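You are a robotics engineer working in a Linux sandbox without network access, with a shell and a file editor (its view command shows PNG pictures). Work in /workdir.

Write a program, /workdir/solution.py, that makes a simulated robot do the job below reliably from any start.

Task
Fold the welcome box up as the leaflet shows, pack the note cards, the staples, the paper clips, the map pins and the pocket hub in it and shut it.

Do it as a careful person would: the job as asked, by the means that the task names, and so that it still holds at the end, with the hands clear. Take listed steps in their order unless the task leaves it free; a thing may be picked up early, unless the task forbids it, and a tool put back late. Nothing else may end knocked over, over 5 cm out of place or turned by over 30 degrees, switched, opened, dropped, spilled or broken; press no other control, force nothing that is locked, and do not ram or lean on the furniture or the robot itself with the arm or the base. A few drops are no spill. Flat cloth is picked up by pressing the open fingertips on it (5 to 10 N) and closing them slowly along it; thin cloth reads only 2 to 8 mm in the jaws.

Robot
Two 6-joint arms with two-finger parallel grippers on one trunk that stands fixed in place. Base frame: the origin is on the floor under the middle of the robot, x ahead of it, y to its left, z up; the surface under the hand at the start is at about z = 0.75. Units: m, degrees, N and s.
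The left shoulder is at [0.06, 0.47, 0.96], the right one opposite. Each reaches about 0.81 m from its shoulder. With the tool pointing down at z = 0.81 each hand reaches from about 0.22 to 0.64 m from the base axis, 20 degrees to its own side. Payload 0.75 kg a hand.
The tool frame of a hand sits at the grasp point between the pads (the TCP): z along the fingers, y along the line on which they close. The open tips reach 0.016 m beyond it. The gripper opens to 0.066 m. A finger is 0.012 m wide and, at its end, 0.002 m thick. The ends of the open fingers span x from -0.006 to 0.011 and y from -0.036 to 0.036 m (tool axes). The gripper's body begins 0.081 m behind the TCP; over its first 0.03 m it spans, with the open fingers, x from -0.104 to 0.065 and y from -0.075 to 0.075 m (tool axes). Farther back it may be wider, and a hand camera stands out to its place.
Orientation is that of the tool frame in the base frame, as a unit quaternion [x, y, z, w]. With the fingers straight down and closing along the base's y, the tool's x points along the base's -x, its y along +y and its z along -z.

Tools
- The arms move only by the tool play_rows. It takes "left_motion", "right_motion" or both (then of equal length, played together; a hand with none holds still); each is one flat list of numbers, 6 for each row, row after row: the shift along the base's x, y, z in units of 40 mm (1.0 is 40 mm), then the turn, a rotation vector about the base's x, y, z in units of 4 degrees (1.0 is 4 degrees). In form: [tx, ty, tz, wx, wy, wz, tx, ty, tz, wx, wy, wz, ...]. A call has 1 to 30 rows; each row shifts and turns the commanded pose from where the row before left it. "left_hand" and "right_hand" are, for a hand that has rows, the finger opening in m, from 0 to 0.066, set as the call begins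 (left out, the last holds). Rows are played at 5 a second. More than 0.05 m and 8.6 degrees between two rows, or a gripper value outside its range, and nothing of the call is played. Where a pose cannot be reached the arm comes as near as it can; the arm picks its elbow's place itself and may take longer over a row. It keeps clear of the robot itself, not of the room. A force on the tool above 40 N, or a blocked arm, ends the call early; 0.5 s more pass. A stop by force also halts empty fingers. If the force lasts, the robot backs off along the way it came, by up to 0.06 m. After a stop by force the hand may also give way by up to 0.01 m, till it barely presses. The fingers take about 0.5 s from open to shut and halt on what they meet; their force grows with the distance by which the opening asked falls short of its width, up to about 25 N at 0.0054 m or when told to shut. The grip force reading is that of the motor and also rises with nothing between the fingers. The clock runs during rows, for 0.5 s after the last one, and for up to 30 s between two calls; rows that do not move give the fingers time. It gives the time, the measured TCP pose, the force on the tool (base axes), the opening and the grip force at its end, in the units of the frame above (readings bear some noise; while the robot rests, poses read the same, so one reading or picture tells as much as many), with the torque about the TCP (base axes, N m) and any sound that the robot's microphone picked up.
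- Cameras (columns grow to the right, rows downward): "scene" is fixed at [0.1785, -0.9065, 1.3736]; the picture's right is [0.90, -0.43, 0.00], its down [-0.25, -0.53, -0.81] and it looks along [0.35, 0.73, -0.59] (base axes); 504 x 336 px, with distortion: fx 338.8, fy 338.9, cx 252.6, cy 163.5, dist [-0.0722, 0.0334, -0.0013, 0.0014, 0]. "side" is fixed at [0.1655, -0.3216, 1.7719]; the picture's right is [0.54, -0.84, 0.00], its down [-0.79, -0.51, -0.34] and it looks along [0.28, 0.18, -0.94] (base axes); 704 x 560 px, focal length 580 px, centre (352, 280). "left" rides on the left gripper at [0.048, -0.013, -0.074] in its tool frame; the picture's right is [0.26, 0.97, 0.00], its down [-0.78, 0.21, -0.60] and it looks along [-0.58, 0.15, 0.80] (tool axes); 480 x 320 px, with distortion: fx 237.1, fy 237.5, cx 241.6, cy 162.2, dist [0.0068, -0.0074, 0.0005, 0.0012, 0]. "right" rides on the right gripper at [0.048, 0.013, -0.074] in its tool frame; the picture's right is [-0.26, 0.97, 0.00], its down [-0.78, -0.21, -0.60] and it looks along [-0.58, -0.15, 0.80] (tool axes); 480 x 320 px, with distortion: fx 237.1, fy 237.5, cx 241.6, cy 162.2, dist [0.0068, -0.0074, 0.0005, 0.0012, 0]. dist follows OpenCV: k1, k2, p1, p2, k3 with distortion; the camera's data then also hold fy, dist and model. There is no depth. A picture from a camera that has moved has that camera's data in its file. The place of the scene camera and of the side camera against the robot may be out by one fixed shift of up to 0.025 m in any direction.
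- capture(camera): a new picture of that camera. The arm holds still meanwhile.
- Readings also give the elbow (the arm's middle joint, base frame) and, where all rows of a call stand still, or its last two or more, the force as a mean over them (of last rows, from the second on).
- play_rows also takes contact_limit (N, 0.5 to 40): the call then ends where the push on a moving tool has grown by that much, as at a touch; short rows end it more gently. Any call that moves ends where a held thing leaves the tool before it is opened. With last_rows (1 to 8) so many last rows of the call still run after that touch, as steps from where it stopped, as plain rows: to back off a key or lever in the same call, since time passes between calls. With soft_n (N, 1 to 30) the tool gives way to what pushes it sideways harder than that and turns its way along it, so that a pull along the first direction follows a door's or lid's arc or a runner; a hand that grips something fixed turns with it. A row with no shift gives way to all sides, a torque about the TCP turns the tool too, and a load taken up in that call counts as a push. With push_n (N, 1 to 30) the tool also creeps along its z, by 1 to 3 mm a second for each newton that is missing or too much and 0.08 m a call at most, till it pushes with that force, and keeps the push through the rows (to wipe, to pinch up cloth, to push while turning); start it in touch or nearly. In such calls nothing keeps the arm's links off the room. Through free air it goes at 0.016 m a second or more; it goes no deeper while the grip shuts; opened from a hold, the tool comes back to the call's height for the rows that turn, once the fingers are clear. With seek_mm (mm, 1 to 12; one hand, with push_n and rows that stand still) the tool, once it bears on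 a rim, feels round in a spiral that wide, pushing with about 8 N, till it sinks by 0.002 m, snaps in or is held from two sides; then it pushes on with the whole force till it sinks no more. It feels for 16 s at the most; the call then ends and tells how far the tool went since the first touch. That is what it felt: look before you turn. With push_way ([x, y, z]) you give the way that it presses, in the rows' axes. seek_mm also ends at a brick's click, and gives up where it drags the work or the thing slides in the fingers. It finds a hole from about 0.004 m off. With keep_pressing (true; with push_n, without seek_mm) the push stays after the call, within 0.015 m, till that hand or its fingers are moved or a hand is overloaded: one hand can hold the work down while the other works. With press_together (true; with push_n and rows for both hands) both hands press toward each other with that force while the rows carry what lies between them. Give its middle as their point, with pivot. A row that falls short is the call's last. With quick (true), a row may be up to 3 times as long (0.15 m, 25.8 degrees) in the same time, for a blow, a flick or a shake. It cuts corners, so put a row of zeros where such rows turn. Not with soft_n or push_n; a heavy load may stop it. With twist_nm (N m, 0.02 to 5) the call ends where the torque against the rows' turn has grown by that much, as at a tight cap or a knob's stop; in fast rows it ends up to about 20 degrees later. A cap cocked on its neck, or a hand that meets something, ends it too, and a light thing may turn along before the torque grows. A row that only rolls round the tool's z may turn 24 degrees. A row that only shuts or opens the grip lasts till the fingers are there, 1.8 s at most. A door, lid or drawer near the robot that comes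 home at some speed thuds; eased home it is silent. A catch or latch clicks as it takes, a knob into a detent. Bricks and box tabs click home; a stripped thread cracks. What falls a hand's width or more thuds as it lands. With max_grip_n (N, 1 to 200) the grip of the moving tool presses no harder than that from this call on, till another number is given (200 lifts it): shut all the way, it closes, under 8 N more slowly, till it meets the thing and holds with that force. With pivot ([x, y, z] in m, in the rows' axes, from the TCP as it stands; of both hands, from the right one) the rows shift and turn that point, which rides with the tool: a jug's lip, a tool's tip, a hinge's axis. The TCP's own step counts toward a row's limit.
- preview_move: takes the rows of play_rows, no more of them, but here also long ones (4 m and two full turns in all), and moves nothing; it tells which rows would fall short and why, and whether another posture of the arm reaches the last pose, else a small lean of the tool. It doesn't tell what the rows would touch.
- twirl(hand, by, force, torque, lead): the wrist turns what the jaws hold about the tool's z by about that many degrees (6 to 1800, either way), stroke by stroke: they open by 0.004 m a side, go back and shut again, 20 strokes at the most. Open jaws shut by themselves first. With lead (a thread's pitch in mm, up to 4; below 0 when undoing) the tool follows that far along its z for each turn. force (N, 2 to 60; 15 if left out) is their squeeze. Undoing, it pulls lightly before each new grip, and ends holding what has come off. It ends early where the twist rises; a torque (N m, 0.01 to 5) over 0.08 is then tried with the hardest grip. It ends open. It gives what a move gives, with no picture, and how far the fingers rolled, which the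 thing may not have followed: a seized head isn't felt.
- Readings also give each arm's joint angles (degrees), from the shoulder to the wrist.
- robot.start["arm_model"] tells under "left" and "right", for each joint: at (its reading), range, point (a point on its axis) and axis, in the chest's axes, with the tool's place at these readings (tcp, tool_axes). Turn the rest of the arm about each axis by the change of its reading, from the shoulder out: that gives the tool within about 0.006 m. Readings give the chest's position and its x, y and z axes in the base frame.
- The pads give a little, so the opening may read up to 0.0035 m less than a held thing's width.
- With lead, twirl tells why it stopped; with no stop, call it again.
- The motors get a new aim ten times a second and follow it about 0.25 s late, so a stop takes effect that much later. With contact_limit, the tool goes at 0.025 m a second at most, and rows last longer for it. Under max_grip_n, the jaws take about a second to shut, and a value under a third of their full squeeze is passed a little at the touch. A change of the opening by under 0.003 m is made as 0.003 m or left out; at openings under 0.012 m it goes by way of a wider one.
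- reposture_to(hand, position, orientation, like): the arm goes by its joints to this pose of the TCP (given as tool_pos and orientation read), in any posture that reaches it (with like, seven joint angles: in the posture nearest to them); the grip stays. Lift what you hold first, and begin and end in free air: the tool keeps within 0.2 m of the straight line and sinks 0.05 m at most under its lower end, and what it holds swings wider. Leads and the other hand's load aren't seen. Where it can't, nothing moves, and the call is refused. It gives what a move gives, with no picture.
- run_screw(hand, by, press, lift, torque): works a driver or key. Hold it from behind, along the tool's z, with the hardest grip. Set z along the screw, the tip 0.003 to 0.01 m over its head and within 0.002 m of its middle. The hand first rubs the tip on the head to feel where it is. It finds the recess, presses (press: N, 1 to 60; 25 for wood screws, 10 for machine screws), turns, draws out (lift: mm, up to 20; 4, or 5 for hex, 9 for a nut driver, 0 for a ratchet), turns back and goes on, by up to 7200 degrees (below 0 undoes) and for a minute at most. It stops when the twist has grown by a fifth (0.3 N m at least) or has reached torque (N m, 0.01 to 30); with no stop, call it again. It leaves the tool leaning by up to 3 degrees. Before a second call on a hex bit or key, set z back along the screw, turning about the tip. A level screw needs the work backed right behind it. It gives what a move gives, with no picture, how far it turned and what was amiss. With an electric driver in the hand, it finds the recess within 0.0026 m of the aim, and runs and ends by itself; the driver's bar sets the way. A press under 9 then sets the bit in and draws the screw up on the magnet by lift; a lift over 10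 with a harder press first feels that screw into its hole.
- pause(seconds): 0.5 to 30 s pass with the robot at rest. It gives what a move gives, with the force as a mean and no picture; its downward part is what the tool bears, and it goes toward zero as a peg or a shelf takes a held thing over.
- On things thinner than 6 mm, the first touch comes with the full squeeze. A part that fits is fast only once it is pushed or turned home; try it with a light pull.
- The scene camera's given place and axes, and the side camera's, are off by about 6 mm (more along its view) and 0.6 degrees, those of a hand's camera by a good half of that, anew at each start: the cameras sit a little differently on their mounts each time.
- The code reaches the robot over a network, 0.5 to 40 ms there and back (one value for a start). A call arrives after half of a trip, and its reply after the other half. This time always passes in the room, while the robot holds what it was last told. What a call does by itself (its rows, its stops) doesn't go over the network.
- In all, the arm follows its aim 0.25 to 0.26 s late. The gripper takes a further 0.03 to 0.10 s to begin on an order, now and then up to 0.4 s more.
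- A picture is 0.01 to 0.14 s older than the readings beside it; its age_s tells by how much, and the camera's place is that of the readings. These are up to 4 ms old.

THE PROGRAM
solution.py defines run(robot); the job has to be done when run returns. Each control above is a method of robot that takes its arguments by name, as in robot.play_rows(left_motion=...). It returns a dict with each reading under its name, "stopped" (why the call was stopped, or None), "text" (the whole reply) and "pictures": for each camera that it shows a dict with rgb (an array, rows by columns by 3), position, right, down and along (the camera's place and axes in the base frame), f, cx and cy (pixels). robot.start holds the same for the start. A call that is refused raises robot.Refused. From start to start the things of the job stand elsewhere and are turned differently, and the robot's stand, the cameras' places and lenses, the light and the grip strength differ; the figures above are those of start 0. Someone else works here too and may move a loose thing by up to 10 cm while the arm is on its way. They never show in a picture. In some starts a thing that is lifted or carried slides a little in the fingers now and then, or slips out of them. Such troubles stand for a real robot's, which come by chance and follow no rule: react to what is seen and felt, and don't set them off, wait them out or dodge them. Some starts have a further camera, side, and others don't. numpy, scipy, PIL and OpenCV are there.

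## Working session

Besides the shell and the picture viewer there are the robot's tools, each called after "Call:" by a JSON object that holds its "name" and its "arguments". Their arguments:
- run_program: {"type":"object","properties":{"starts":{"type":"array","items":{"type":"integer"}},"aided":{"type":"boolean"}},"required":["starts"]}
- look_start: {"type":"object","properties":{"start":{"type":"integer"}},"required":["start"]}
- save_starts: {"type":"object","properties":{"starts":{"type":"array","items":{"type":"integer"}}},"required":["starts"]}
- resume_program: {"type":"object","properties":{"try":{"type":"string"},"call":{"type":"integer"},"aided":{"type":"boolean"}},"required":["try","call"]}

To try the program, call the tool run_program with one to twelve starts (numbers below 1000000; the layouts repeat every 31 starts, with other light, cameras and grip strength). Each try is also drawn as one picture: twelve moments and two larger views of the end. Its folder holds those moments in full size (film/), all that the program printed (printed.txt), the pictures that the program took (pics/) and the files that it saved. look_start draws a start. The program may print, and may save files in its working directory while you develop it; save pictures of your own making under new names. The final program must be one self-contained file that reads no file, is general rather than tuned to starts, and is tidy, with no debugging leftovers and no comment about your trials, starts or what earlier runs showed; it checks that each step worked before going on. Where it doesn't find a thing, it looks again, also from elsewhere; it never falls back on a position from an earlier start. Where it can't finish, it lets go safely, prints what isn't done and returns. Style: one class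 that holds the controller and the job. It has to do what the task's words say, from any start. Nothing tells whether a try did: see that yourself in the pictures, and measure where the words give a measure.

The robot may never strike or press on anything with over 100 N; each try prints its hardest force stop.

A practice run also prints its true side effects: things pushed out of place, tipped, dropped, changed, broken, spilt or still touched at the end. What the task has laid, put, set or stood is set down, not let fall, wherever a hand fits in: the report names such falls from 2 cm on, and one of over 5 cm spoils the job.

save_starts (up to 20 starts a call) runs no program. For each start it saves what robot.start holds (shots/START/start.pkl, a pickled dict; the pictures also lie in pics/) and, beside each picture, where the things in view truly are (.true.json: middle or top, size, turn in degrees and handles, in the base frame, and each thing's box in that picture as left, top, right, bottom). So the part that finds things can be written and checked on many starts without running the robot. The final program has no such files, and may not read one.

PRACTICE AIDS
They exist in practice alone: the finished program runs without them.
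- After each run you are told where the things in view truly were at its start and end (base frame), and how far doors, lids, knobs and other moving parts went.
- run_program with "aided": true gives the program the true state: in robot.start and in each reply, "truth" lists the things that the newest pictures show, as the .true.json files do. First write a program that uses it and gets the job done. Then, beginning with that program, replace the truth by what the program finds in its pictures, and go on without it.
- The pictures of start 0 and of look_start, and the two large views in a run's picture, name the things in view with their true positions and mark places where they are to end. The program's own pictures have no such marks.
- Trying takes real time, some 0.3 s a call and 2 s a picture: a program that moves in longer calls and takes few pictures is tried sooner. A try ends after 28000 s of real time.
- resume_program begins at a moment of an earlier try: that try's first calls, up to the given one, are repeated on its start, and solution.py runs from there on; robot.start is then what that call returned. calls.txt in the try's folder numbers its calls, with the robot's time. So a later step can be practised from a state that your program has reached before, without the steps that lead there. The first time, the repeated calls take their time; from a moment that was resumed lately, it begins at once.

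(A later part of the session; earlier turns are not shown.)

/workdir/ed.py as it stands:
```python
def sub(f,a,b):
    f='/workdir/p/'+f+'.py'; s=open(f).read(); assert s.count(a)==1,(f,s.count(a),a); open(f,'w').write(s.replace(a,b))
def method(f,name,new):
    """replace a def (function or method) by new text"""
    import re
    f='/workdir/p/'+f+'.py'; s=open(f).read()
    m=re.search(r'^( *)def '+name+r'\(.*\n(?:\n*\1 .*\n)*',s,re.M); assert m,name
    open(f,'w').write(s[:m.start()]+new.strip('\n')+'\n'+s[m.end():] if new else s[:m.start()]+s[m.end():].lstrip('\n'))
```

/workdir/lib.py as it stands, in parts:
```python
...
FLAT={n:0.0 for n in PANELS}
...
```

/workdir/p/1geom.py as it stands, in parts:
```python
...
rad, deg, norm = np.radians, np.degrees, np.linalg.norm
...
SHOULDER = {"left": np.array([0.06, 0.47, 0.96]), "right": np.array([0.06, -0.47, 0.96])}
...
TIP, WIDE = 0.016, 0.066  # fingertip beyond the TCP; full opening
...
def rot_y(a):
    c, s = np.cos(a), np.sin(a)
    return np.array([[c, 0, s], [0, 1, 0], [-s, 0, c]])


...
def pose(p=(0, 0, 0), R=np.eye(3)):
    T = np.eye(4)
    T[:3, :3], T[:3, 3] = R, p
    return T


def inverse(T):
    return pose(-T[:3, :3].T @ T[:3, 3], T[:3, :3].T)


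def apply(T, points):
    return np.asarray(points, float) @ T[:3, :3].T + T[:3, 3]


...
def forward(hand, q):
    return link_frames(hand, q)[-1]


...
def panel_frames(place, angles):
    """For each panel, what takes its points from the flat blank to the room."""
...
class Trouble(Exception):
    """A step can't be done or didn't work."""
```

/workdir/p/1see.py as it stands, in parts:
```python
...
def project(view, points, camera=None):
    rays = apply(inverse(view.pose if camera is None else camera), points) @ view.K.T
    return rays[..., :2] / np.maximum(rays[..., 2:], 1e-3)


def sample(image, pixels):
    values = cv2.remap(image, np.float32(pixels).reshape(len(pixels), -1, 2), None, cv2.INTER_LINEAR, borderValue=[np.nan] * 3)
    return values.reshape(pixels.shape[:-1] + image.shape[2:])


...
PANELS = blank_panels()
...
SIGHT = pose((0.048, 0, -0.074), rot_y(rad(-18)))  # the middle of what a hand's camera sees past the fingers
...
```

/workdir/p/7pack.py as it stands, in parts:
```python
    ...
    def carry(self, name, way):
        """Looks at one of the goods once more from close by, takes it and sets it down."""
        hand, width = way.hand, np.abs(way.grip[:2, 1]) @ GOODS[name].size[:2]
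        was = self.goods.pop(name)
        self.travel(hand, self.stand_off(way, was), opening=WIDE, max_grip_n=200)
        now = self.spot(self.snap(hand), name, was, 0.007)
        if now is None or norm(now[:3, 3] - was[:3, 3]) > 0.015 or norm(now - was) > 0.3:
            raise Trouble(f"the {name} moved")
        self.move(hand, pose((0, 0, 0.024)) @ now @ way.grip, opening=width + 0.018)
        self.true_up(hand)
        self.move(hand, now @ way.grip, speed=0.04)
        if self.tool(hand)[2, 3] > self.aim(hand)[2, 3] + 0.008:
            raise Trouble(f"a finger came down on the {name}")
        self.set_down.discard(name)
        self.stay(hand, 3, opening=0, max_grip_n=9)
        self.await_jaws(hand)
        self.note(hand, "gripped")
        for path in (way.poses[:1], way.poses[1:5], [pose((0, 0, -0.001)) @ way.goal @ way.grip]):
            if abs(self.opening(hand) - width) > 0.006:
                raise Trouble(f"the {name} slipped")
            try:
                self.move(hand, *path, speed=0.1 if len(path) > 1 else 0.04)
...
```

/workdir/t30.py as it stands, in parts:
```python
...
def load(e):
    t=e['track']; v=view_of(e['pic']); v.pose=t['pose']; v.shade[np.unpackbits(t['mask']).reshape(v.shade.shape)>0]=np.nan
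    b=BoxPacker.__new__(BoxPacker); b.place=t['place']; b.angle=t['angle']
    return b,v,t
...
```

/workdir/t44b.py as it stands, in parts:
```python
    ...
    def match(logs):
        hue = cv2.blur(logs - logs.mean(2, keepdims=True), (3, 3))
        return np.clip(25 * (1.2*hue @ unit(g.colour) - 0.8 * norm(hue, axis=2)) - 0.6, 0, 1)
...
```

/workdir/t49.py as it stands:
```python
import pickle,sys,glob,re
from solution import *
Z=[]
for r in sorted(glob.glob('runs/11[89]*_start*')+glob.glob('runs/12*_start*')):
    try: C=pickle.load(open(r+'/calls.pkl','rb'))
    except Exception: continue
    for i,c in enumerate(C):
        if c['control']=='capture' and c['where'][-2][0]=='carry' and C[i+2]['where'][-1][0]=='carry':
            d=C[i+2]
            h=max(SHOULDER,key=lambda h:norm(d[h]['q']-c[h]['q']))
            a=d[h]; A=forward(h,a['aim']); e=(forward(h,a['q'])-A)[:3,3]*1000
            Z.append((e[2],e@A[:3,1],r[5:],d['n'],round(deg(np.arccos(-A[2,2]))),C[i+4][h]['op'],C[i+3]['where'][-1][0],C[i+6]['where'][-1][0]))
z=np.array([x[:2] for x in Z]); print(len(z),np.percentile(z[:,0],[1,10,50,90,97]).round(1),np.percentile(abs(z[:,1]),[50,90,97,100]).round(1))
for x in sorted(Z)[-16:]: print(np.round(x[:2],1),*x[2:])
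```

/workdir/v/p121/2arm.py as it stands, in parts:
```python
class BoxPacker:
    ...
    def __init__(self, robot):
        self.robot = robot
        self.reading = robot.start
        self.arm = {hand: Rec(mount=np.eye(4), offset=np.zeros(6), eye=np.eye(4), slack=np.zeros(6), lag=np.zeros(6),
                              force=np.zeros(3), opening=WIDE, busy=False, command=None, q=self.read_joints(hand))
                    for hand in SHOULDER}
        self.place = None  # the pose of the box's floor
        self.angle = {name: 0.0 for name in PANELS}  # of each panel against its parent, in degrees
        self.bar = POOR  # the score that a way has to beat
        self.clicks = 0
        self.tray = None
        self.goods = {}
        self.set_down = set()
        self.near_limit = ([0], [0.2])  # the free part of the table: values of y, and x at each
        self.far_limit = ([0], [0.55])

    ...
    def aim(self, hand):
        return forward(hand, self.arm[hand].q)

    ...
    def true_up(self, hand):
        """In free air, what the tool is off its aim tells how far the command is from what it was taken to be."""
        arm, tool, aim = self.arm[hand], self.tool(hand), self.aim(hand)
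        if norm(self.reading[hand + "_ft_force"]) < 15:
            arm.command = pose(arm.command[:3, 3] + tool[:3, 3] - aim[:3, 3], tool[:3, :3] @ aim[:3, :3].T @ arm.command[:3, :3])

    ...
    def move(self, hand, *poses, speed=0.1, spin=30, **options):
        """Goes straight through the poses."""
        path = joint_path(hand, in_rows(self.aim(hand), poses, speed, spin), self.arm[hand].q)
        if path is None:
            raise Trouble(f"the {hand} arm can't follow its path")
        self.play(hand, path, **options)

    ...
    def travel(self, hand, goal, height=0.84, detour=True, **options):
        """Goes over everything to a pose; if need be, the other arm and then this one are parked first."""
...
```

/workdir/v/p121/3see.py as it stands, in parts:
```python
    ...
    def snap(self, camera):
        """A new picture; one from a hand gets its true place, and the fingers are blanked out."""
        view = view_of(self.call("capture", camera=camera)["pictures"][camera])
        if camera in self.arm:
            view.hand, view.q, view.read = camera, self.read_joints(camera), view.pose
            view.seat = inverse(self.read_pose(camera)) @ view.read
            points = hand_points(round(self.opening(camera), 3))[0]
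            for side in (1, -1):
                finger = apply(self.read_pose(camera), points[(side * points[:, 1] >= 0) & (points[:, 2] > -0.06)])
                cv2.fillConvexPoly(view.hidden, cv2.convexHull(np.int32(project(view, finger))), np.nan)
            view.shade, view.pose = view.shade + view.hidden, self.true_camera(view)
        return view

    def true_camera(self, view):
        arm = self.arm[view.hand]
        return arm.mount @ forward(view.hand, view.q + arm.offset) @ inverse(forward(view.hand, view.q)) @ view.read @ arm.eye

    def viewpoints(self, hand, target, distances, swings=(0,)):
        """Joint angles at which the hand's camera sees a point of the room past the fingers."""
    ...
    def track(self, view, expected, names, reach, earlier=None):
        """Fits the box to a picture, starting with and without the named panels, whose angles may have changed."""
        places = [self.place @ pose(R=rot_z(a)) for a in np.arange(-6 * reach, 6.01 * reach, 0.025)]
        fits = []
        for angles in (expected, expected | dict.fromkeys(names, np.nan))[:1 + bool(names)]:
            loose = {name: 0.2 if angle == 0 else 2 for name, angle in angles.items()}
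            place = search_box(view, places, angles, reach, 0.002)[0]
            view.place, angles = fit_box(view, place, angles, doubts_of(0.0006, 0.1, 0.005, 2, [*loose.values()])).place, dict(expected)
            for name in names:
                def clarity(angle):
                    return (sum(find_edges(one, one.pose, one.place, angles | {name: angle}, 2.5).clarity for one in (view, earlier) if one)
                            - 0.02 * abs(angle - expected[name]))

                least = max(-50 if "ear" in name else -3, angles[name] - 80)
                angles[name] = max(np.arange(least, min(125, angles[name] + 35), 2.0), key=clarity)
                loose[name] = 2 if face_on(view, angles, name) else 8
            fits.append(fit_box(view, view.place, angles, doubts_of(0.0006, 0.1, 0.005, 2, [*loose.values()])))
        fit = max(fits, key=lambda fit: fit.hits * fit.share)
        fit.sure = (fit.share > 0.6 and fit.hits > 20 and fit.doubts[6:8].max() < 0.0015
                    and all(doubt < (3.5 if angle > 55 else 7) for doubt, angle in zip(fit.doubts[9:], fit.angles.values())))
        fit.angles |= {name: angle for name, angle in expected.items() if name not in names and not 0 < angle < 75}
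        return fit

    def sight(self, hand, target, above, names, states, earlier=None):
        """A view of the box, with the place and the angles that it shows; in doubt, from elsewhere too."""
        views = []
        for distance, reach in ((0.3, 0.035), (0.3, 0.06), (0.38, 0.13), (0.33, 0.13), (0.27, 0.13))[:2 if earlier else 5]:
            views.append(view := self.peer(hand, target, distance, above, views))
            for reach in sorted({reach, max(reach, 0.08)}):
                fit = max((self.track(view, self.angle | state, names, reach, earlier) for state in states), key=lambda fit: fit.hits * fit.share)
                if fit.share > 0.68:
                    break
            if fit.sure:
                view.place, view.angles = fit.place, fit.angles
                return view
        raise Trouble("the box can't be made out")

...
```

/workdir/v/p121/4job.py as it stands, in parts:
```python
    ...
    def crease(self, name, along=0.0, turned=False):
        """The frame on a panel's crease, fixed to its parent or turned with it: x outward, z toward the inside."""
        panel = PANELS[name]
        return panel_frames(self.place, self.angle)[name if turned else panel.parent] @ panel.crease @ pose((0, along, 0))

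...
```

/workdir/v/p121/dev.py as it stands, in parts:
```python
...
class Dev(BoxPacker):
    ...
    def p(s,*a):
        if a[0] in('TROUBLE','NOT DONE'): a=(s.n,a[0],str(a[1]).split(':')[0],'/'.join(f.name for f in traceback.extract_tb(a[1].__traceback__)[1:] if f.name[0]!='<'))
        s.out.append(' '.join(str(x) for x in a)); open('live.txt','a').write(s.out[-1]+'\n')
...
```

```bash
cd /workdir && cat t46.py; cat mock.py; sed -n 1,135p p/1see.py; grep -n "SIGHT" p/1geom.py p/1see.py
```

```text
"""visible share of the named panel against the error"""
from lib import *
import glob,re
R=[]
for r in sorted(glob.glob('runs/11[89]_*')+glob.glob('runs/12[12]_*')):
    L=pickle.load(open(r+'/log.pkl','rb')); out=open(r+'/out.txt').read().split('\n')
    for e in L:
        t=e.get('track')
        if not t or not t['names'] or t['names'][0] not in e['fresh']: continue
        n=t['names'][0]; v=view_of(e['pic']); v.pose=t['pose']; hid=np.where(np.unpackbits(t['mask']).reshape(v.shade.shape)>0,np.nan,0).astype('f')
        k=list(PANELS).index(n); m=(EDGES.panel==k)&(EDGES.fold<0)
        if not m.any(): continue
        pts=on_panels(t['place'],t['angle']|{n:e['truth'][n]['now']},EDGES.panel[m],EDGES.middle[m])
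        vis=np.isfinite(sample(hid,project(v,pts))).mean()
        l=[x for x in out if x.startswith(e['tag']+' ') and ' err ' in x]
        if not l: continue
        s=''.join(w[0] for w in n.split()); g=re.search(rf' {s}([+-]\d+)',l[-1].split('@')[0])
        R.append((n.replace('left ','').replace('right ',''),vis,abs(int(g[1])) if g else 0,'UNSURE' in l[-1]))
for n in sorted({r[0] for r in R}):
    print(n.ljust(11),end='')
    for lo,hi in((0,.3),(.3,.5),(.5,.7),(.7,.9),(.9,1.01)):
        S=[r for r in R if r[0]==n and lo<=r[1]<hi]
        print(f'| {lo}: n{len(S):3d} uns{sum(r[3] for r in S):3d} bad{sum(r[2]>5 and not r[3] for r in S):3d} ',end='')
    print()
from lib import *
import traceback
EDGE={}
class Mock(BoxPacker):
    def __init__(s,n):
        st=pickle.load(open(f'shots/{n}/start.pkl','rb')); super().__init__(Rec(start=st,Refused=KeyError)); s.out=[]; s.rows=0; s.tr=things(n)
        s.place=truebox(s.tr); V=[]
        try: s.tray,s.near_limit,s.far_limit=pickle.load(open(f'v/map{n}.pkl','rb'))
        except OSError:
            for c in ('scene','side'):
                v=view_of(st['pictures'][c]); v.pose=s.place@inverse(search_box(v,[s.place],s.angle,0.06,0.004)[0])@v.pose; V.append(v)
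            s.map_table(V)
            c=np.array([s.tr[k]['centre'] for k in ('note cards','map pins','pocket hub') if k in s.tr])
            if norm(s.tray[:2,3]-(c[0]+c[1:].mean(0))[:2]/2)>0.05:
                d=c[1:].mean(0)-c[0]; s.tray=pose((*(c[0]+c[1:].mean(0))[:2]/2,TABLE),rot_z(np.arctan2(d[1],d[0])+np.pi/2)); print('tray fixed',n)
            pickle.dump((s.tray,s.near_limit,s.far_limit),open(f'v/map{n}.pkl','wb'))
        for h in SHOULDER: s.park(h)
    def p(s,*a): pass
    def note(s,*a): pass
    def mark(s,*a): pass
    def play(s,hand,path,opening=None,force=None,**o):
        a=s.arm[hand]; a.q=path[-1]; s.rows+=len(path)+2.5
        if opening is not None: a.opening=opening
        if force is not None: a.force=np.array(force,float)
    def reposture(s,h,q): s.arm[h].q=q; s.out.append('REPOST')
    def joints(s,h): return s.arm[h].q
    def tool(s,h): return s.aim(h)
    def opening(s,h): return s.arm[h].opening
    def true_up(s,h): pass
    def catch_up(s,h): pass
    def press(s,h,n): s.stay(h,4,force=(0,0,-n))
    def wait(s,t): s.rows+=5*t
    def snap(s,h): return Rec(q=s.arm[h].q,pose=s.aim(h)@SIGHT)
    def track(s,v,e,names,reach,earlier=None):
        s.clicks=2
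        if earlier and len(sys.argv)==2: c=apply(inverse(s.crease(names[0])),v.pose[:3,3]); print(names[0],round(e[names[0]]),round(deg(np.arctan2(c[2],c[0]-.045))),round(c[1]*100),round(bearing(s,e,names[0],v.pose[:3,3])[2],2),end=" | ")
        return Rec(sure=True,place=s.place,angles=e,hits=1,share=1)
    def shift_box(s,g): s.out.append(f'>({g[0,3]*100:.0f},{g[1,3]*100:.0f},{deg(heading(g))%360:.0f})'); super().shift_box(g)
    def arrange(s,*a):
        w=super().arrange(*a); t=f'{w.hand[0]}{-w.score:.0f}'
        if t!=s.out[-1]: s.out.append(t)
        return w
def dry(n):
    m=Mock(n); t=time.time(); m.out.append(f'{n}:({m.place[0,3]*100:.0f},{m.place[1,3]*100:.0f},{deg(heading(m.place))%360:.0f})')
    try: job(m)
    except Trouble as e: m.out.append('FAIL '+str(e)[:40]+' in '+'/'.join(f.name for f in traceback.extract_tb(e.__traceback__)[2:5]))
    return ' '.join(m.out)+f' T{m.rows/5:.0f} cpu{time.time()-t:.0f}'
def main(j):
    global job; job=j
    from multiprocessing import Pool
    cv2.setNumThreads(1)
    for r in Pool(2).imap(dry,[int(a) for a in sys.argv[1:]] or range(31)): print(r,flush=True)
def why(s,hand,poses,opening,others=(),touch=np.inf):
    path=joint_path(hand,in_rows(poses[0],poses,0.2,40))
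    if path is None: return print('nopath',[None if joints_for(hand,T) is None else deg(joints_for(hand,T)).round().astype(int).tolist() for T in (poses[0],poses[len(poses)//2],poses[-1])])
    f,b=(np.vstack(p) for p in zip(*[arm_points(hand,q,opening) for q in path])); w=np.vstack([f,b]); l=np.vstack([f[f[:,2]>touch],b]); x,y,z=w.T
    g=dict(stand=np.maximum(x-.198,z-.865).min(),far=(np.interp(y,*s.far_limit)-x+.7*(z-TABLE)).min(),tray=(outside(apply(inverse(s.tray),w),-TRAY-(0,0,1),TRAY+(0,0,.018))-.004).min(),table=l[:,2].min()-TABLE-.002,edge=np.maximum(s.table_room(f)-.005,3*(f[:,2]-TABLE-.006)).min())
    for n,F in panel_frames(s.place,s.angle).items(): g[n]=outside(apply(inverse(F),l),*PANELS[n].extent).min()-.005
    if len(others): g['other']=cKDTree(others).query(w)[0].min()-.04
    q=deg(path); print({k:round(v*1000) for k,v in g.items() if v<.008},'jr',round(min(map(joint_room,path))),'q5',q[:,4].min().round(),'q3',q[:,2].min().round(),'swing',np.abs(np.diff(q,axis=0)).sum().round()); return path
def resumed(run,call):
    m=Mock(int(run.split('start')[1])%31); st=pickle.load(open(f'runs/{run}/states.pkl','rb'))[call]
    m.__dict__.update({k:v for k,v in st.items() if k not in('n',)}); m.out=['']; return m
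def _spot(s,view,name,near,reach):
    t=s.tr[name]; return s.goods.setdefault(name,near if reach==0.007 else s.resting(pose(t['centre'],rot_z(rad(t['yaw'])))))
def _carry(s,name,way):
    s.opening=lambda h:np.abs(way.grip[:2,1])@GOODS[name].size[:2]; s.out.append(name[-4:]+'%d/%d'%tuple(abs(deg(way.grip[:2,2])).round())); BoxPacker.carry(s,name,way); del s.opening
Mock.spot=_spot; Mock.carry=_carry


def blank_edges():
    """Short pieces of the blank's outline, creases and slots; fold names the panel that a crease turns."""
    pieces, names = [], list(PANELS)
    lines = [("floor", (x, -0.0765), (x + 0.034, -0.0765), True) for x in (-0.073, 0.039)]
    lines += [(name, a, b, False) for name, panel in PANELS.items() for a, b in zip(panel.outline, np.roll(panel.outline, -1, 0))]
    for name, a, b, slot in lines:
        run = np.subtract(b, a)
        n, out = round(norm(run) / 0.014), unit((run[1], -run[0]))
        for middle in (a + run * (i + 0.5) / n for i in range(n)):
            beside = [other for other, panel in PANELS.items() if name in (panel.parent, other) or other == PANELS[name].parent
                      if cv2.pointPolygonTest(np.float32(panel.outline), tuple(middle + 0.001 * out), False) > 0]
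            fold = -1 if slot or not beside else max(names.index(name), names.index(beside[0]))
            pieces.append((names.index(name), fold, slot, (*middle, BOARD / 2), (*run / n, 0), (*out, 0)))
    return Rec(**{key: np.array(column) for key, column in zip(("panel", "fold", "slot", "middle", "run", "out"), zip(*pieces))})


# ---------------------------------------------------------------------- pictures

def view_of(picture):
    """A picture without distortion, with its camera and the logarithm of its brightness where that isn't black."""
    K = np.array([[picture["f"], 0, picture["cx"]], [0, picture.get("fy", picture["f"]), picture["cy"]], [0, 0, 1]])
    rgb = cv2.undistort(picture["rgb"], K, np.array(picture.get("dist", np.zeros(5)), float)).astype(np.float32)
    grey = rgb @ np.float32([0.2, 0.35, 0.45])
    black = cv2.morphologyEx(np.uint8(cv2.blur(grey, (3, 3)) < 0.27 * np.percentile(grey, 85)), cv2.MORPH_OPEN, np.ones((7, 7)))
    shade = np.where(cv2.dilate(black, np.ones((5, 5))), np.nan, np.log(grey + 8))
    R = Rotation.from_matrix(np.c_[picture["right"], picture["down"], picture["along"]]).as_matrix()
    return Rec(rgb=rgb, shade=shade, hidden=np.zeros_like(grey), K=K, pose=pose(picture["position"], R))


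def project(view, points, camera=None):
    rays = apply(inverse(view.pose if camera is None else camera), points) @ view.K.T
    return rays[..., :2] / np.maximum(rays[..., 2:], 1e-3)


def sample(image, pixels):
    values = cv2.remap(image, np.float32(pixels).reshape(len(pixels), -1, 2), None, cv2.INTER_LINEAR, borderValue=[np.nan] * 3)
    return values.reshape(pixels.shape[:-1] + image.shape[2:])


def grid(low, high, cell, z=TABLE):
    """Points of a level plane, with x by rows and y by columns."""
    return np.stack(np.meshgrid(*(np.arange(a, b, cell) for a, b in zip(low, high)), [z], indexing="ij"), -1)[:, :, 0]


def on_panels(place, angles, panels, points):
    """Takes points of the flat blank, each with the number of its panel, to the room."""
    frames = np.array(list(panel_frames(place, angles).values()))[panels]
    return np.einsum("nij,nj->ni", frames[:, :3, :3], points) + frames[:, :3, 3]


def edges_in_sight(eye, place, angles):
    """The pieces of edge that show from a point: as a dark line, as the end of the white, or as a change of shade."""
    frames = panel_frames(place, angles)
    eyes = np.array([apply(inverse(frame), eye) for frame in frames.values()])
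    ray = eyes[EDGES.panel] - EDGES.middle
    outward, folds = (ray * EDGES.out).sum(1), np.array([*angles.values(), 90])[EDGES.fold]
    cut = (EDGES.fold < 0) & ~EDGES.slot & (outward > 0.35 * abs(ray[:, 2]))
    point = EDGES.middle + np.outer(~cut * np.sign(ray[:, 2]), (0, 0, BOARD / 2))
    room = on_panels(place, angles, EDGES.panel, point)
    groove = (abs(folds) <= 35) & (EDGES.fold == EDGES.panel) & (ray[:, 2] > 0) & (point[:, 1] > -0.08)
    shows = (groove | (abs(folds) > 35)) & np.isfinite(room[:, 0])
    for panel, frame, there in zip(PANELS.values(), frames.values(), eyes):
        local = apply(inverse(frame), room)
        share = (BOARD / 2 - local[:, 2]) / (there[2] - local[:, 2] + 1e-9)
        through = local + share[:, None] * (there - local)
        shows &= ~((abs(share - 0.5) < 0.5) & (outside(through, *panel.extent) < 0) & (abs(local[:, 2] - BOARD / 2) > 1e-5))
    kind = np.select((cut | EDGES.slot, groove, (EDGES.fold < 0) & (apply(inverse(place), room)[:, 2] < 0.008)), (LINE, GROOVE, RIM), STEP)
    return Rec(panel=EDGES.panel[shows], point=point[shows], run=EDGES.run[shows], out=EDGES.out[shows], kind=kind[shows],
               free=EDGES.fold[shows] < 0)


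def bearing(view, angles, name, eye=None):
    """The way from a panel's edge to the camera or another eye, in the panel's axes; along its crease counts less."""
    frame = panel_frames(view.place, angles)[name] @ PANELS[name].crease
    return unit((apply(inverse(frame), view.pose[:3, 3] if eye is None else eye) - (0.045, 0, 0)) * (1, 0.7, 1))


def face_on(view, angles, name):
    """Tells whether a panel is seen so squarely that its angle hardly shows."""
    return abs(bearing(view, angles, name)[2]) > 0.87


def edge_maps(shade):
    """How strongly each kind of edge shows in a picture, for sixteen directions across it."""
    known = np.float32(np.isfinite(shade))
    smooth = cv2.GaussianBlur(np.nan_to_num(shade), (0, 0), 1.1) / (cv2.GaussianBlur(known, (0, 0), 1.1) + 1e-6)
    known, maps = cv2.erode(known, np.ones((3, 3))), []
    for a in np.arange(16) * np.pi / 8:
        def across(image):
            return np.tensordot(np.float32([np.cos(a), np.sin(a)]), np.gradient(image), 1)

        u, v = np.tensordot(rot_z(-a)[:2, :2], np.mgrid[-4:5, -4:5], 1)
        kernel = np.exp(-2 * u ** 2) * (abs(v) < 4.1)
        slope = cv2.filter2D(across(smooth), -1, kernel / kernel.sum())
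        maps.append([cv2.dilate(np.clip(strength * known, 0, 1), np.ones((2, 2))) for strength in (30 * across(slope), -35 * slope, 20 * abs(slope))])
    maps = np.float32(maps)
    return np.float32([[m - cv2.blur(m, (21, 21)) * known for m in kinds] for kinds in maps])


def search_box(view, places, angles, reach, cell):
    """Tries places of the box with all level shifts within reach; gives the best one and its score."""
    eye, low = view.pose[:3, 3], places[0][:2, 3] - reach - 0.37
    maps = edge_maps(sample(view.shade, project(view, grid(low, places[0][:2, 3] + reach + 0.37, cell))))
    shifts, best = [np.arange(-r, r, cell) for r in np.broadcast_to(reach, 2)], (-1, None)
    for place in places:
        seen = edges_in_sight(eye, place, angles)
        middle, end, out = (on_panels(place, angles, seen.panel, seen.point + d) for d in (0, seen.run, 0.001 * seen.out))
        scale = (eye[2] - TABLE) / np.maximum(eye[2] - middle[:, 2], 0.02)
        middle, end, out = (eye[:2] + (p - eye)[:, :2] * (eye[2] - TABLE) / np.maximum(eye[2] - p[:, 2:], 0.02) for p in (middle, end, out))
        normal = (end - middle) @ [[0, 1], [-1, 0]]
        normal *= np.sign((normal * (out - middle)).sum(1))[:, None]
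        way = np.round(np.arctan2(normal[:, 1], normal[:, 0]) * 8 / np.pi).astype(int) % 16
        rows, columns = (np.clip((middle[:, k, None] + np.outer(scale, shifts[k]) - low[k]) / cell + 1, 0, maps.shape[2 + k] - 1).astype(int) for k in (0, 1))
        rows = ((way * 3 + seen.kind % 3)[:, None] * maps.shape[2] + rows) * maps.shape[3]
        score = np.tensordot(np.float32(WEIGHT[seen.kind]), maps.take(rows[:, :, None] + columns[:, None]), 1)
        i, j = np.unravel_index(score.argmax(), score.shape)
        if score[i, j] > best[0]:
            best = score[i, j], pose((shifts[0][i], shifts[1][j], 0)) @ place
    return best[::-1]


def find_edges(view, camera, place, angles, reach):
    """Looks up to reach pixels across each piece of edge; gives where it is found and how clearly."""
    seen = edges_in_sight(camera[:3, 3], place, angles)
    middle, end, out = (project(view, on_panels(place, angles, seen.panel, seen.point + d), camera) for d in (0, 0.1 * seen.run, 0.001 * seen.out))
    normal = (end - middle) @ [[0, 1], [-1, 0]]
    normal *= (np.where((normal * (out - middle)).sum(1) < 0, -1, 1) / (norm(normal, axis=1) + 1e-9))[:, None]
    steps = np.arange(-reach - 5, reach + 5.1, 0.5)
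    profile = sample(view.shade, middle[:, None, None] + steps[:, None, None] * normal[:, None, None]
                     + np.linspace(-4.5, 4.5, 9)[:, None] * (end - middle)[:, None, None]).mean(2)
    slope = np.gradient(gaussian_filter1d(profile, 1.5, truncate=2.5), axis=1)
    narrow, wide = (np.gradient(gaussian_filter1d(slope, width, truncate=2), axis=1) for width in (1.5, 3.5))
    strength = np.choose(seen.kind[:, None], (110 * narrow, -70 * slope, 70 * abs(slope), 550 * wide))
p/1see.py:246:SIGHT = pose((0.048, 0, -0.074), rot_y(rad(-18)))  # the middle of what a hand's camera sees past the fingers
```

```bash
cd /workdir && sed -i 's/np.arccos(-A\[2,2\])/np.arccos(min(1,-A[2,2]))/' t49.py && python3 t49.py; cat lib.py ed.py m1.py mm mk oo
```

```text
247 [-3.3 -1.7  0.2  2.2  5.2] [1.  2.6 3.7 6.2]
[3.  1.9] 119_start134 907 30 0.0537 carry carry
[ 3.1 -3. ] 118_start115 840 21 0.0399 carry carry
[3.3 1.1] 119_start136 912 30 0.0536 carry carry
[3.4 2.7] 121_start124 910 30 0.0537 carry carry
[ 3.9 -0.9] 121_start147 872 30 0.0352 carry carry
[4.  2.1] 122_start185 899 30 0.0537 carry carry
[4.3 0. ] 119_start135 981 42 0.0335 carry carry
[ 4.3 -1.1] 119_start125 956 30 0.0337 carry carry
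[ 5.8 -1.2] 122_start174 1006 43 0.0462 carry back_off
[ 7.1 -3.3] 119_start125 882 43 0.037 carry carry
[11.9 -2.6] 122_start174 1045 42 0.0659 back_off back_off
[12.  -0.7] 122_start174 1020 42 0.0659 back_off travel
[12.2 -2.4] 122_start174 1033 42 0.0659 back_off travel
[13.2 -4.3] 121_start159 847 18 0.066 back_off travel
[13.6 -0.2] 118_start108 919 10 0.0 carry back_off
[17.8 -5.1] 121_start149 894 43 0.0659 back_off travel
import glob,pickle,json,time,sys
for f in sorted(glob.glob('/workdir/p/1*.py')): exec(open(f).read())
exec(''.join(open(f).read() for f in sorted(glob.glob('/workdir/p/[2-9]*.py'))))
np.set_printoptions(precision=4,suppress=True,linewidth=200)
FLAT={n:0.0 for n in PANELS}
def things(n):
    return {t['name'].replace('welcome box ',''):t for c in ('left','right','side','scene') for f in glob.glob(f'/workdir/shots/{n}/pics/000_{c}.true.json') for t in json.load(open(f))['things']}
def truebox(tr,fresh=None):
    a=[(0,0)];b=[tr['welcome box']['centre'][:2]]
    for k,p in PANELS.items():
        if p.parent=='floor' and k in tr and (fresh is None or k in fresh): a.append(p.crease[:2,3]);b.append(tr[k]['pivot'][:2])
    a=np.array(a)@[1,1j];b=np.array(b)@[1,1j]
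    yaw=np.angle(((b-b.mean())*np.conj(a-a.mean())).sum()+0.004*np.exp(1j*rad(tr['welcome box']['yaw']))); c=b.mean()-a.mean()*np.exp(1j*yaw)
    return pose([c.real,c.imag,0.75],rot_z(yaw))
def perr(A,B): return np.r_[(A[:2,3]-B[:2,3])*1000,deg(wrap(heading(A)-heading(B)))].round(1)
def draw(view,fit,z=1):
    im=cv2.resize(np.clip(view.rgb*230/np.percentile(view.rgb,98),0,255).astype(np.uint8),None,fx=z,fy=z,interpolation=cv2.INTER_CUBIC); s=fit.seen
    for p,k,w,m,o in zip(project(view,on_panels(fit.place,fit.angles,s.panel,s.point),fit.camera),s.kind,s.weight,fit.miss,s.open):
        if o: cv2.circle(im,tuple(int(v) for v in ((p+.5)*z-.5)*16),18,[(0,255,0),(0,200,255),(255,255,0),(0,140,0)][k] if w>0.1 and abs(m)<1 else (255,0,0),-1,cv2.LINE_AA,4)
    return im
def montage(ims,n=3,w=1440):
    ims=[cv2.resize(i,ims[0].shape[1::-1]) for i in ims]
    while len(ims)%n: ims.append(ims[0]*0)
    im=np.vstack([np.hstack(ims[i:i+n]) for i in range(0,len(ims),n)])
    cv2.imwrite('/workdir/v/a.png',cv2.resize(im,None,fx=w/im.shape[1],fy=w/im.shape[1],interpolation=cv2.INTER_AREA)[...,::-1])
class Replay:
    """BoxPacker on logged pictures"""
    def __new__(cls,run):
        L=pickle.load(open(f'/workdir/runs/{run}/log.pkl','rb')); r=Rec(start=L[0]['r']); b=BoxPacker(r); b.p=print; b.L=L
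        def snap(e):
            r.capture=lambda camera: dict(e['r'],pictures={camera:e['pic']}); return b.snap(e['cam'])
        b.view=snap; return b
cv2.imwrite('/workdir/v/a.png',np.zeros((8,8,3),np.uint8))
def draw_good(im,v,g,T,z=1,c=(255,255,255)):
    P=(project(v,apply(T,np.array([(1,1,2),(1,-1,2),(-1,-1,2),(-1,1,2)])*g.size/2))+.5)*z-.5
    for p in P: cv2.circle(im,tuple(int(x) for x in p*16),28,c,-1,cv2.LINE_AA,4)
    return P.mean(0)
def sub(f,a,b):
    f='/workdir/p/'+f+'.py'; s=open(f).read(); assert s.count(a)==1,(f,s.count(a),a); open(f,'w').write(s.replace(a,b))
def method(f,name,new):
    """replace a def (function or method) by new text"""
    import re
    f='/workdir/p/'+f+'.py'; s=open(f).read()
    m=re.search(r'^( *)def '+name+r'\(.*\n(?:\n*\1 .*\n)*',s,re.M); assert m,name
    open(f,'w').write(s[:m.start()]+new.strip('\n')+'\n'+s[m.end():] if new else s[:m.start()]+s[m.end():].lstrip('\n'))
from mock import *
import copy
Mock.survey=lambda s:None
Mock.measure_lid=lambda s:[s.peer(h,apply(s.place,(0,0,0.05)),0.3,SHOULDER[h]) for h in SHOULDER] and 90
def p(s,*a):
    if a[0]=='TROUBLE': s.out.append('/'.join(f.name for f in traceback.extract_tb(a[1].__traceback__)[1:])); save(s,'F'); raise a[1]
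    if a[0]=='NOT DONE': s.out.append('FAIL '+str(a[1])[:25])
def save(s,k): pickle.dump({a:v for a,v in s.__dict__.items() if a not in('robot','reading') and not callable(v)},open(f'v/st{s.out[0].split(":")[0]}{k}.pkl','wb'))
def load(n,k):
    m=Mock(n); m.__dict__.update(pickle.load(open(f'v/st{n}{k}.pkl','rb'))); m.out=m.out[:1]; return m
def mark(s,w): k=w.split()[2][:3].upper(); s.out.append('|'+k[0]); save(s,k)
Mock.p=p; Mock.mark=mark
if __name__=='__main__': main(lambda d:d.work())
#!/usr/bin/env python3
import re
for l in open('/workdir/v/mock.txt'):
    if l[0]!='N': print(l.strip() if 'FAIL' in l else ' '.join([l.split(':')[0],f"sh{l.count('>')}",*[f"{seg[0]}>{w}" for seg in l.split('|')[1:] for w in re.findall(r' ([lr]\d\d)',seg) if int(w[1:])>12],l.split()[-1]]),end=' ; ' if 'FAIL' not in l else '\n')
#!/bin/sh
cd /workdir; cat p/[0-9]*.py p/dev.py p/x.py > solution.py; python3 -m py_compile solution.py
#!/usr/bin/env python3
"""very short digest of runs"""
import sys,glob,re,os
n=sys.argv[1] if len(sys.argv)>1 and sys.argv[1]!='-' else sorted(os.listdir('/workdir/runs'))[-1][:3]
for r in sorted(glob.glob(f'/workdir/runs/{n}*')):
    o=['==',r[14:]]; last=None; uns=0
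    for l in open(r+'/out.txt'):
        w=l.split()
        if m:=re.match(r'([a-z ]+) (?:hold|turn) (\d+) set (\S+)',l):
            k=''.join(x[0] for x in m[1].split()); v=str(round(float(m[3])))
            if k==last and o[-1][-1].isdigit(): o[-1]+=','+v
            else: o.append(k+':'+v)
            last=k
        elif m:=re.match(r'(\d+) look \w (UNSURE)? \d+ \S+ err (\S+) (\S+) (\S+)([^@]*)',l):
            if m[2]: uns+=1
            else:
                b=[x for x in m[6].split() if abs(int(re.search(r'[+-]\d+',x)[0]))>5]+[f'{m[3]},{m[4]}mm']*(abs(complex(float(m[3]),float(m[4])))>5)
                if b: o.append(f'({m[1]} '+' '.join(b)+')')
        elif w[1:2] in(['STOP'],['TROUBLE'],['NOT']) or w[0] in('EXC','lid','clicks','END','real') or 'NOTE' in l and 'click' not in l: o.append('['+' '.join(w).replace('TROUBLE the','').replace('right arm stopped','').replace('left arm stopped','').replace('/move/play','')[:130]+']')
    print(*o,'unsure',uns)
```

```bash
cd /workdir && cp -r p v/p122 && python3 - <<'E'
from ed import *
sub('3see','''            view.shade, view.pose = view.shade + view.hidden, self.true_camera(view)
''','''            view.shade, view.pose = view.shade + view.hidden, self.true_camera(view)
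            self.arm[camera].view = view
''')
method('3see','peer','''
    def peer(self, hand, target, distance, above, tried=(), wanted=()):
        """A picture of a point and the wanted ones, from as nearly above another as is easy, unlike the tried views."""
        def cost(q):
            arm, tool = self.arm[hand], forward(hand, q)
            hidden = np.isnan(sample(arm.view.hidden, project(arm.view, np.array([target, *wanted]), tool @ arm.view.seat)))
            return norm(q - arm.q) + 8 * norm((tool @ SIGHT)[:2, 3] - above[:2]) + 6 * hidden.mean()

        options = [q for q in self.viewpoints(hand, target, (distance, distance + 0.06)) if all(norm(q - view.q) > 0.8 for view in tried)]
        if not options:
            raise Trouble(f"the {hand} hand gets no new view")
        self.travel(hand, forward(hand, min(options, key=cost)), opening=WIDE, max_grip_n=200)
        return self.snap(hand)
''')
sub('3see','''        views = []
        for distance, reach in ((0.3, 0.035)''','''        views = []
        ear_tips = [apply(self.crease(name), rot_y(-angle) @ (0.07, 0, 0)) for name in names if "ear" in name for angle in rad(range(-50, 101, 25))]
        for distance, reach in ((0.3, 0.035)''')
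sub('3see','self.peer(hand, target, distance, above, views))','self.peer(hand, target, distance, above, views, ear_tips))')
sub('3see','''                least = max(-50 if "ear" in name else -3, angles[name] - 80)
                angles[name] = max(np.arange(least, min(125, angles[name] + 35), 2.0), key=clarity)''','''                least = -56 if "ear" in name else max(-3, angles[name] - 80)
                angles[name] = max(np.arange(least, min(125, angles[name] + 35), 2.0), key=clarity)''')
sub('2arm','busy=False, command=None,','busy=False, command=None, view=None,')
sub('7pack','''        self.move(hand, pose((0, 0, 0.024)) @ now @ way.grip, opening=width + 0.018)
        self.true_up(hand)
        self.move(hand, now @ way.grip, speed=0.04)
        if self.tool(hand)[2, 3] > self.aim(hand)[2, 3] + 0.008:
            raise Trouble(f"a finger came down on the {name}")
''','''        for aside in (0, 0.007, -0.007):  # where a finger comes down on the thing, it tries beside that
            grip = now @ way.grip @ pose((0, aside, 0))
            self.move(hand, pose((0, 0, 0.024)) @ grip, opening=width + 0.018)
            self.true_up(hand)
            self.move(hand, grip, speed=0.04)
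            if self.tool(hand)[2, 3] < grip[2, 3] + 0.008:
                break
            self.move(hand, pose((0, 0, 0.024)) @ grip)
        else:
            raise Trouble(f"a finger came down on the {name}")
''')
E
grep -n "ear" p/1geom.py | head; cat t47.py; python3 t47.py
```

```text
120:    """The orientation with this z axis and its y axis nearest to the given one."""
168:def nearer_hand(T):
184:def joints_for(hand, T, near=None):
197:    if near is None:
200:    return min((near + wrap(x - near) for x in both), key=lambda x: np.abs(x - near).sum())
208:    """Scores a posture: zero where it is well clear of the joints' limits and of a straight wrist or elbow."""
217:    """Scores a clearance: zero where it is ample."""
264:    """Points on the fingers, and points on the rest of the hand and the forearm, in the room."""
267:    forearm = [(x, y, z) for z in (0, 0.06, 0.12, 0.18, 0.24, 0.29) for x, y in ((0.03, 0), (-0.02, 0.04), (-0.02, -0.04))]
268:    return fingers, np.vstack([body, apply(frames[2], forearm)])
"""true angles stroke by stroke"""
from lib import *
import re
R={}
for r in sorted(glob.glob('runs/11[89]_*')+glob.glob('runs/12[1-9]_*')):
    L=pickle.load(open(r+'/log.pkl','rb')); T={e['tag']:e for e in L}; tag=None; prev={}
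    for l in open(r+'/out.txt'):
        if m:=re.match(r'(\d+) (look|face)',l): tag=m[1]
        if m:=re.match(r'(.*) hold (\d+) set (\S+)',l):
            n=m[1]; t=T[tag]['truth'][n]['now']
            R.setdefault(n.replace('left ','').replace('right ',''),[]).append((prev.get(n,0),float(m[2]),float(m[3]),t,r[5:8]+r[14:])); prev[n]=float(m[3])
for n in('lid wing','side'):
    print(n)
    for lo in range(52,92,4):
        S=[x for x in R[n] if lo<=x[0]<lo+4]
        if S: print(lo,len(S),np.percentile([x[3] for x in S],(0,25,50,75,100)).round(),'est-true',np.percentile([x[2]-x[3] for x in S],(0,50,100)).round(1),'hold',{x[1] for x in S})
lid wing
52 8 [93. 95. 95. 96. 97.] est-true [-1.4 -0.5  0.9] hold {159.0}
56 10 [94. 95. 96. 96. 97.] est-true [-1.1  0.   0.3] hold {159.0}
60 11 [94. 95. 96. 96. 97.] est-true [-1.6 -0.4  0.5] hold {159.0}
64 26 [90. 94. 95. 96. 97.] est-true [-2.  -0.8  1.5] hold {159.0}
68 27 [89. 91. 93. 94. 96.] est-true [-1.6 -0.1  1.3] hold {159.0}
72 12 [91. 94. 95. 96. 97.] est-true [-1.4 -0.3  0.3] hold {159.0}
88 1 [92. 92. 92. 92. 92.] est-true [-0.5 -0.5 -0.5] hold {159.0}
side
52 23 [75. 77. 78. 79. 82.] est-true [-1.2 -0.5  0.2] hold {156.0}
56 19 [73. 78. 79. 80. 82.] est-true [-5.5 -0.5  0.7] hold {156.0}
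60 12 [75. 79. 80. 81. 91.] est-true [-1.2 -0.8  0.1] hold {156.0}
64 16 [81. 89. 91. 92. 93.] est-true [-1.5 -0.5 -0.2] hold {156.0}
68 27 [81. 82. 90. 92. 94.] est-true [-1.6 -0.6  6.5] hold {156.0}
72 9 [88. 90. 91. 92. 93.] est-true [-6.3 -0.4  0.1] hold {156.0}
76 33 [86. 89. 91. 92. 94.] est-true [-1.7 -0.5  6. ] hold {156.0}
80 20 [87. 89. 89. 90. 91.] est-true [-1.4 -0.4  0.2] hold {156.0}
84 2 [91. 92. 93. 94. 95.] est-true [-1.7 -1.1 -0.4] hold {156.0, 167.0}
```

```bash
cd /workdir && cat > t50.py <<'E'
from lib import *
import re
rows=[]
for r in sorted(glob.glob('runs/11[89]_*')+glob.glob('runs/12[1-9]_*')):
    if len(sys.argv)>1 and r[5:8]<sys.argv[1]: continue
    L=pickle.load(open(r+'/log.pkl','rb')); T={e['tag']:e for e in L}; tag=None; prev={}; C=pickle.load(open(r+'/calls.pkl','rb'))
    for l in open(r+'/out.txt'):
        if m:=re.match(r'(\d+) (look|face)',l): tag=m[1]
        if m:=re.match(r'(.*wing) hold (\d+) set (\S+)',l):
            n=m[1]; e=T[tag]; t=e['truth'][n]['now']
            if prev.get(n,0)>52:
                c=[c for c in C if c['n']<int(tag) and c['where'][-1][0]=='roll'][-1]
                h=min(SHOULDER,key=lambda h:c[h]['ff'][2]); a=c[h]
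                place=e['track']['place']; F=panel_frames(place,FLAT)['lid']@PANELS[n].crease; A=inverse(F)@forward(h,a['q'])
                tips=sorted([apply(A,(0,s*a['op']/2,TIP))*1000 for s in(1,-1)],key=lambda p:p[0])
                rows.append((round(t,1),round(prev[n]),r[5:8]+r[14:],c['n'],c['control'][:4],'op',round(a['op']*1000,1),a['g'],'tilt',round(deg(np.arctan2(A[0,2],-A[2,2]))),tips[0][[0,2]].round(),tips[1][[0,2]].round(),'lid',round(e['truth']['lid']['now']),'F',np.round(a['F'])))
            prev[n]=float(m[3])
rows.sort(key=lambda x:x[0])
for x in rows[:16]+rows[16::6]: print(*x)
E
python3 t50.py; grep -n "def jaw_gap" -A8 p/1geom.py; grep -n "fold(\|stroke(" p/*.py
```

```text
88.6 72 122171 674 paus op 15.7 0.1 tilt 41 [-37.   2.] [-25.  12.] lid 0 F [-10.  -3.  18.]
88.7 70 121166 578 paus op 14.6 0.1 tilt 44 [-36.   2.] [-25.  12.] lid 0 F [-3. -8. 14.]
89.2 72 122194 644 paus op 14.8 0.0 tilt 41 [-38.   3.] [-27.  12.] lid 0 F [ 2. -5. 20.]
89.5 70 119137 593 paus op 14.2 0.1 tilt 41 [-41.   3.] [-30.  12.] lid 0 F [ 2. -4. 15.]
90.1 70 118117 679 paus op 14.3 0.1 tilt 43 [-37.   2.] [-26.  12.] lid 0 F [-7. -1. 21.]
90.5 68 122181 698 paus op 14.0 0.1 tilt 45 [-36.   2.] [-26.  12.] lid 0 F [-9. -5. 17.]
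90.6 72 119135 633 paus op 15.7 0.2 tilt 42 [-37.   1.] [-25.  12.] lid 0 F [ -4. -10.  18.]
90.8 70 119138 689 paus op 14.7 0.0 tilt 43 [-34.   2.] [-24.  12.] lid 0 F [-10.  -4.  17.]
91.1 73 119136 764 paus op 14.2 0.0 tilt 42 [-36.   2.] [-26.  11.] lid 0 F [-8. -3. 17.]
91.7 70 119131 662 paus op 14.5 0.1 tilt 42 [-35.   2.] [-24.  12.] lid 0 F [-9. -1. 18.]
91.8 70 118121 667 paus op 14.3 0.0 tilt 42 [-39.   2.] [-28.  12.] lid 0 F [ 5. -1. 15.]
91.9 88 122171 695 paus op 14.5 0.0 tilt 42 [-36.   2.] [-25.  12.] lid 0 F [-11.  -2.  22.]
92.0 69 119129 654 paus op 14.3 0.1 tilt 43 [-35.   2.] [-25.  12.] lid 0 F [-11.  -1.  16.]
92.0 72 121166 656 paus op 16.0 0.1 tilt 41 [-41.   2.] [-29.  12.] lid 0 F [-0.  3. 15.]
92.0 69 122183 746 paus op 14.3 0.1 tilt 44 [-34.   2.] [-24.  12.] lid 0 F [-10.  -1.  15.]
92.3 70 118115 677 paus op 14.5 0.0 tilt 43 [-40.   2.] [-30.  12.] lid 0 F [-11.  -4.  17.]
92.6 67 118123 704 paus op 13.3 0.1 tilt 45 [-38.   1.] [-29.  11.] lid 0 F [-7. -3. 20.]
93.1 70 122174 816 paus op 14.9 0.0 tilt 43 [-39.   3.] [-28.  13.] lid 0 F [-10.  -4.  18.]
93.4 65 11899 617 paus op 13.3 0.1 tilt 46 [-37.   2.] [-27.  11.] lid 0 F [ 4.  1. 17.]
93.9 70 122181 619 paus op 14.4 0.0 tilt 42 [-37.   2.] [-26.  12.] lid 0 F [ 5. -1. 19.]
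94.3 60 119125 594 paus op 10.7 0.0 tilt 49 [-33.   2.] [-26.  10.] lid 0 F [ 1.  1. 18.]
94.4 68 121144 662 paus op 13.8 0.0 tilt 44 [-37.   3.] [-27.  12.] lid 0 F [ 2.  0. 18.]
94.8 56 118110 738 paus op 10.9 0.1 tilt 50 [-32.   3.] [-25.  11.] lid 0 F [-8. -3. 18.]
95.0 71 122183 640 paus op 15.3 0.1 tilt 41 [-39.   2.] [-27.  12.] lid 0 F [ 2. -2. 21.]
95.6 67 122190 671 paus op 12.8 0.0 tilt 45 [-36.   2.] [-27.  11.] lid 0 F [-7. -5. 16.]
95.8 74 119137 712 paus op 14.2 0.1 tilt 42 [-38.   2.] [-27.  11.] lid 0 F [-9. -1. 20.]
96.1 66 119134 737 paus op 12.4 0.1 tilt 46 [-37.   2.] [-29.  11.] lid 0 F [-9. -2. 16.]
96.2 68 122177 720 paus op 12.6 0.1 tilt 43 [-38.   2.] [-29.  11.] lid 0 F [ 6.  1. 20.]
96.7 60 121140 611 paus op 10.6 0.1 tilt 49 [-33.   2.] [-26.  10.] lid 0 F [ 4. -1. 17.]
97.3 74 118112 694 paus op 13.6 0.0 tilt 42 [-40.   3.] [-30.  12.] lid 0 F [-9. -6. 18.]
321:def jaw_gap(length, pin, angle, tilt):
322-    """The opening that holds a panel at an angle, one fingertip resting this far inside its crease."""
323-    a, t = rad(angle), rad(tilt)
324-    if angle - tilt > 84:  # the other one's tip is on the panel's face
325-        return (BOARD / 2 * (1 + np.cos(a)) + pin * np.sin(a)) / np.sin(a - t)
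326-    return (pin * np.cos(t) + length * np.cos(a - t) + BOARD / 2 * (np.sin(a - t) - np.sin(t))
327-            - 0.1 * (length * np.sin(a - t) - pin * np.sin(t)))
328-
329-
p/4job.py:150:    def fold(self, name, least, goal):
p/4job.py:158:            self.stroke(way, max(0, angle), length + 0.047 * (name == "wall top"), 134 if "side" in name and angle < 63 else hold)
p/4job.py:165:    def stroke(self, way, angle, length, goal):
p/4job.py:273:            self.persist(lambda: self.fold(name, least, goal), name)
p/5front.py:20:            self.fold("wall top", 14, 31)
p/8run.py:36:        self.persist(lambda: self.fold("lid flap", 50, 58), "lid flap")
```

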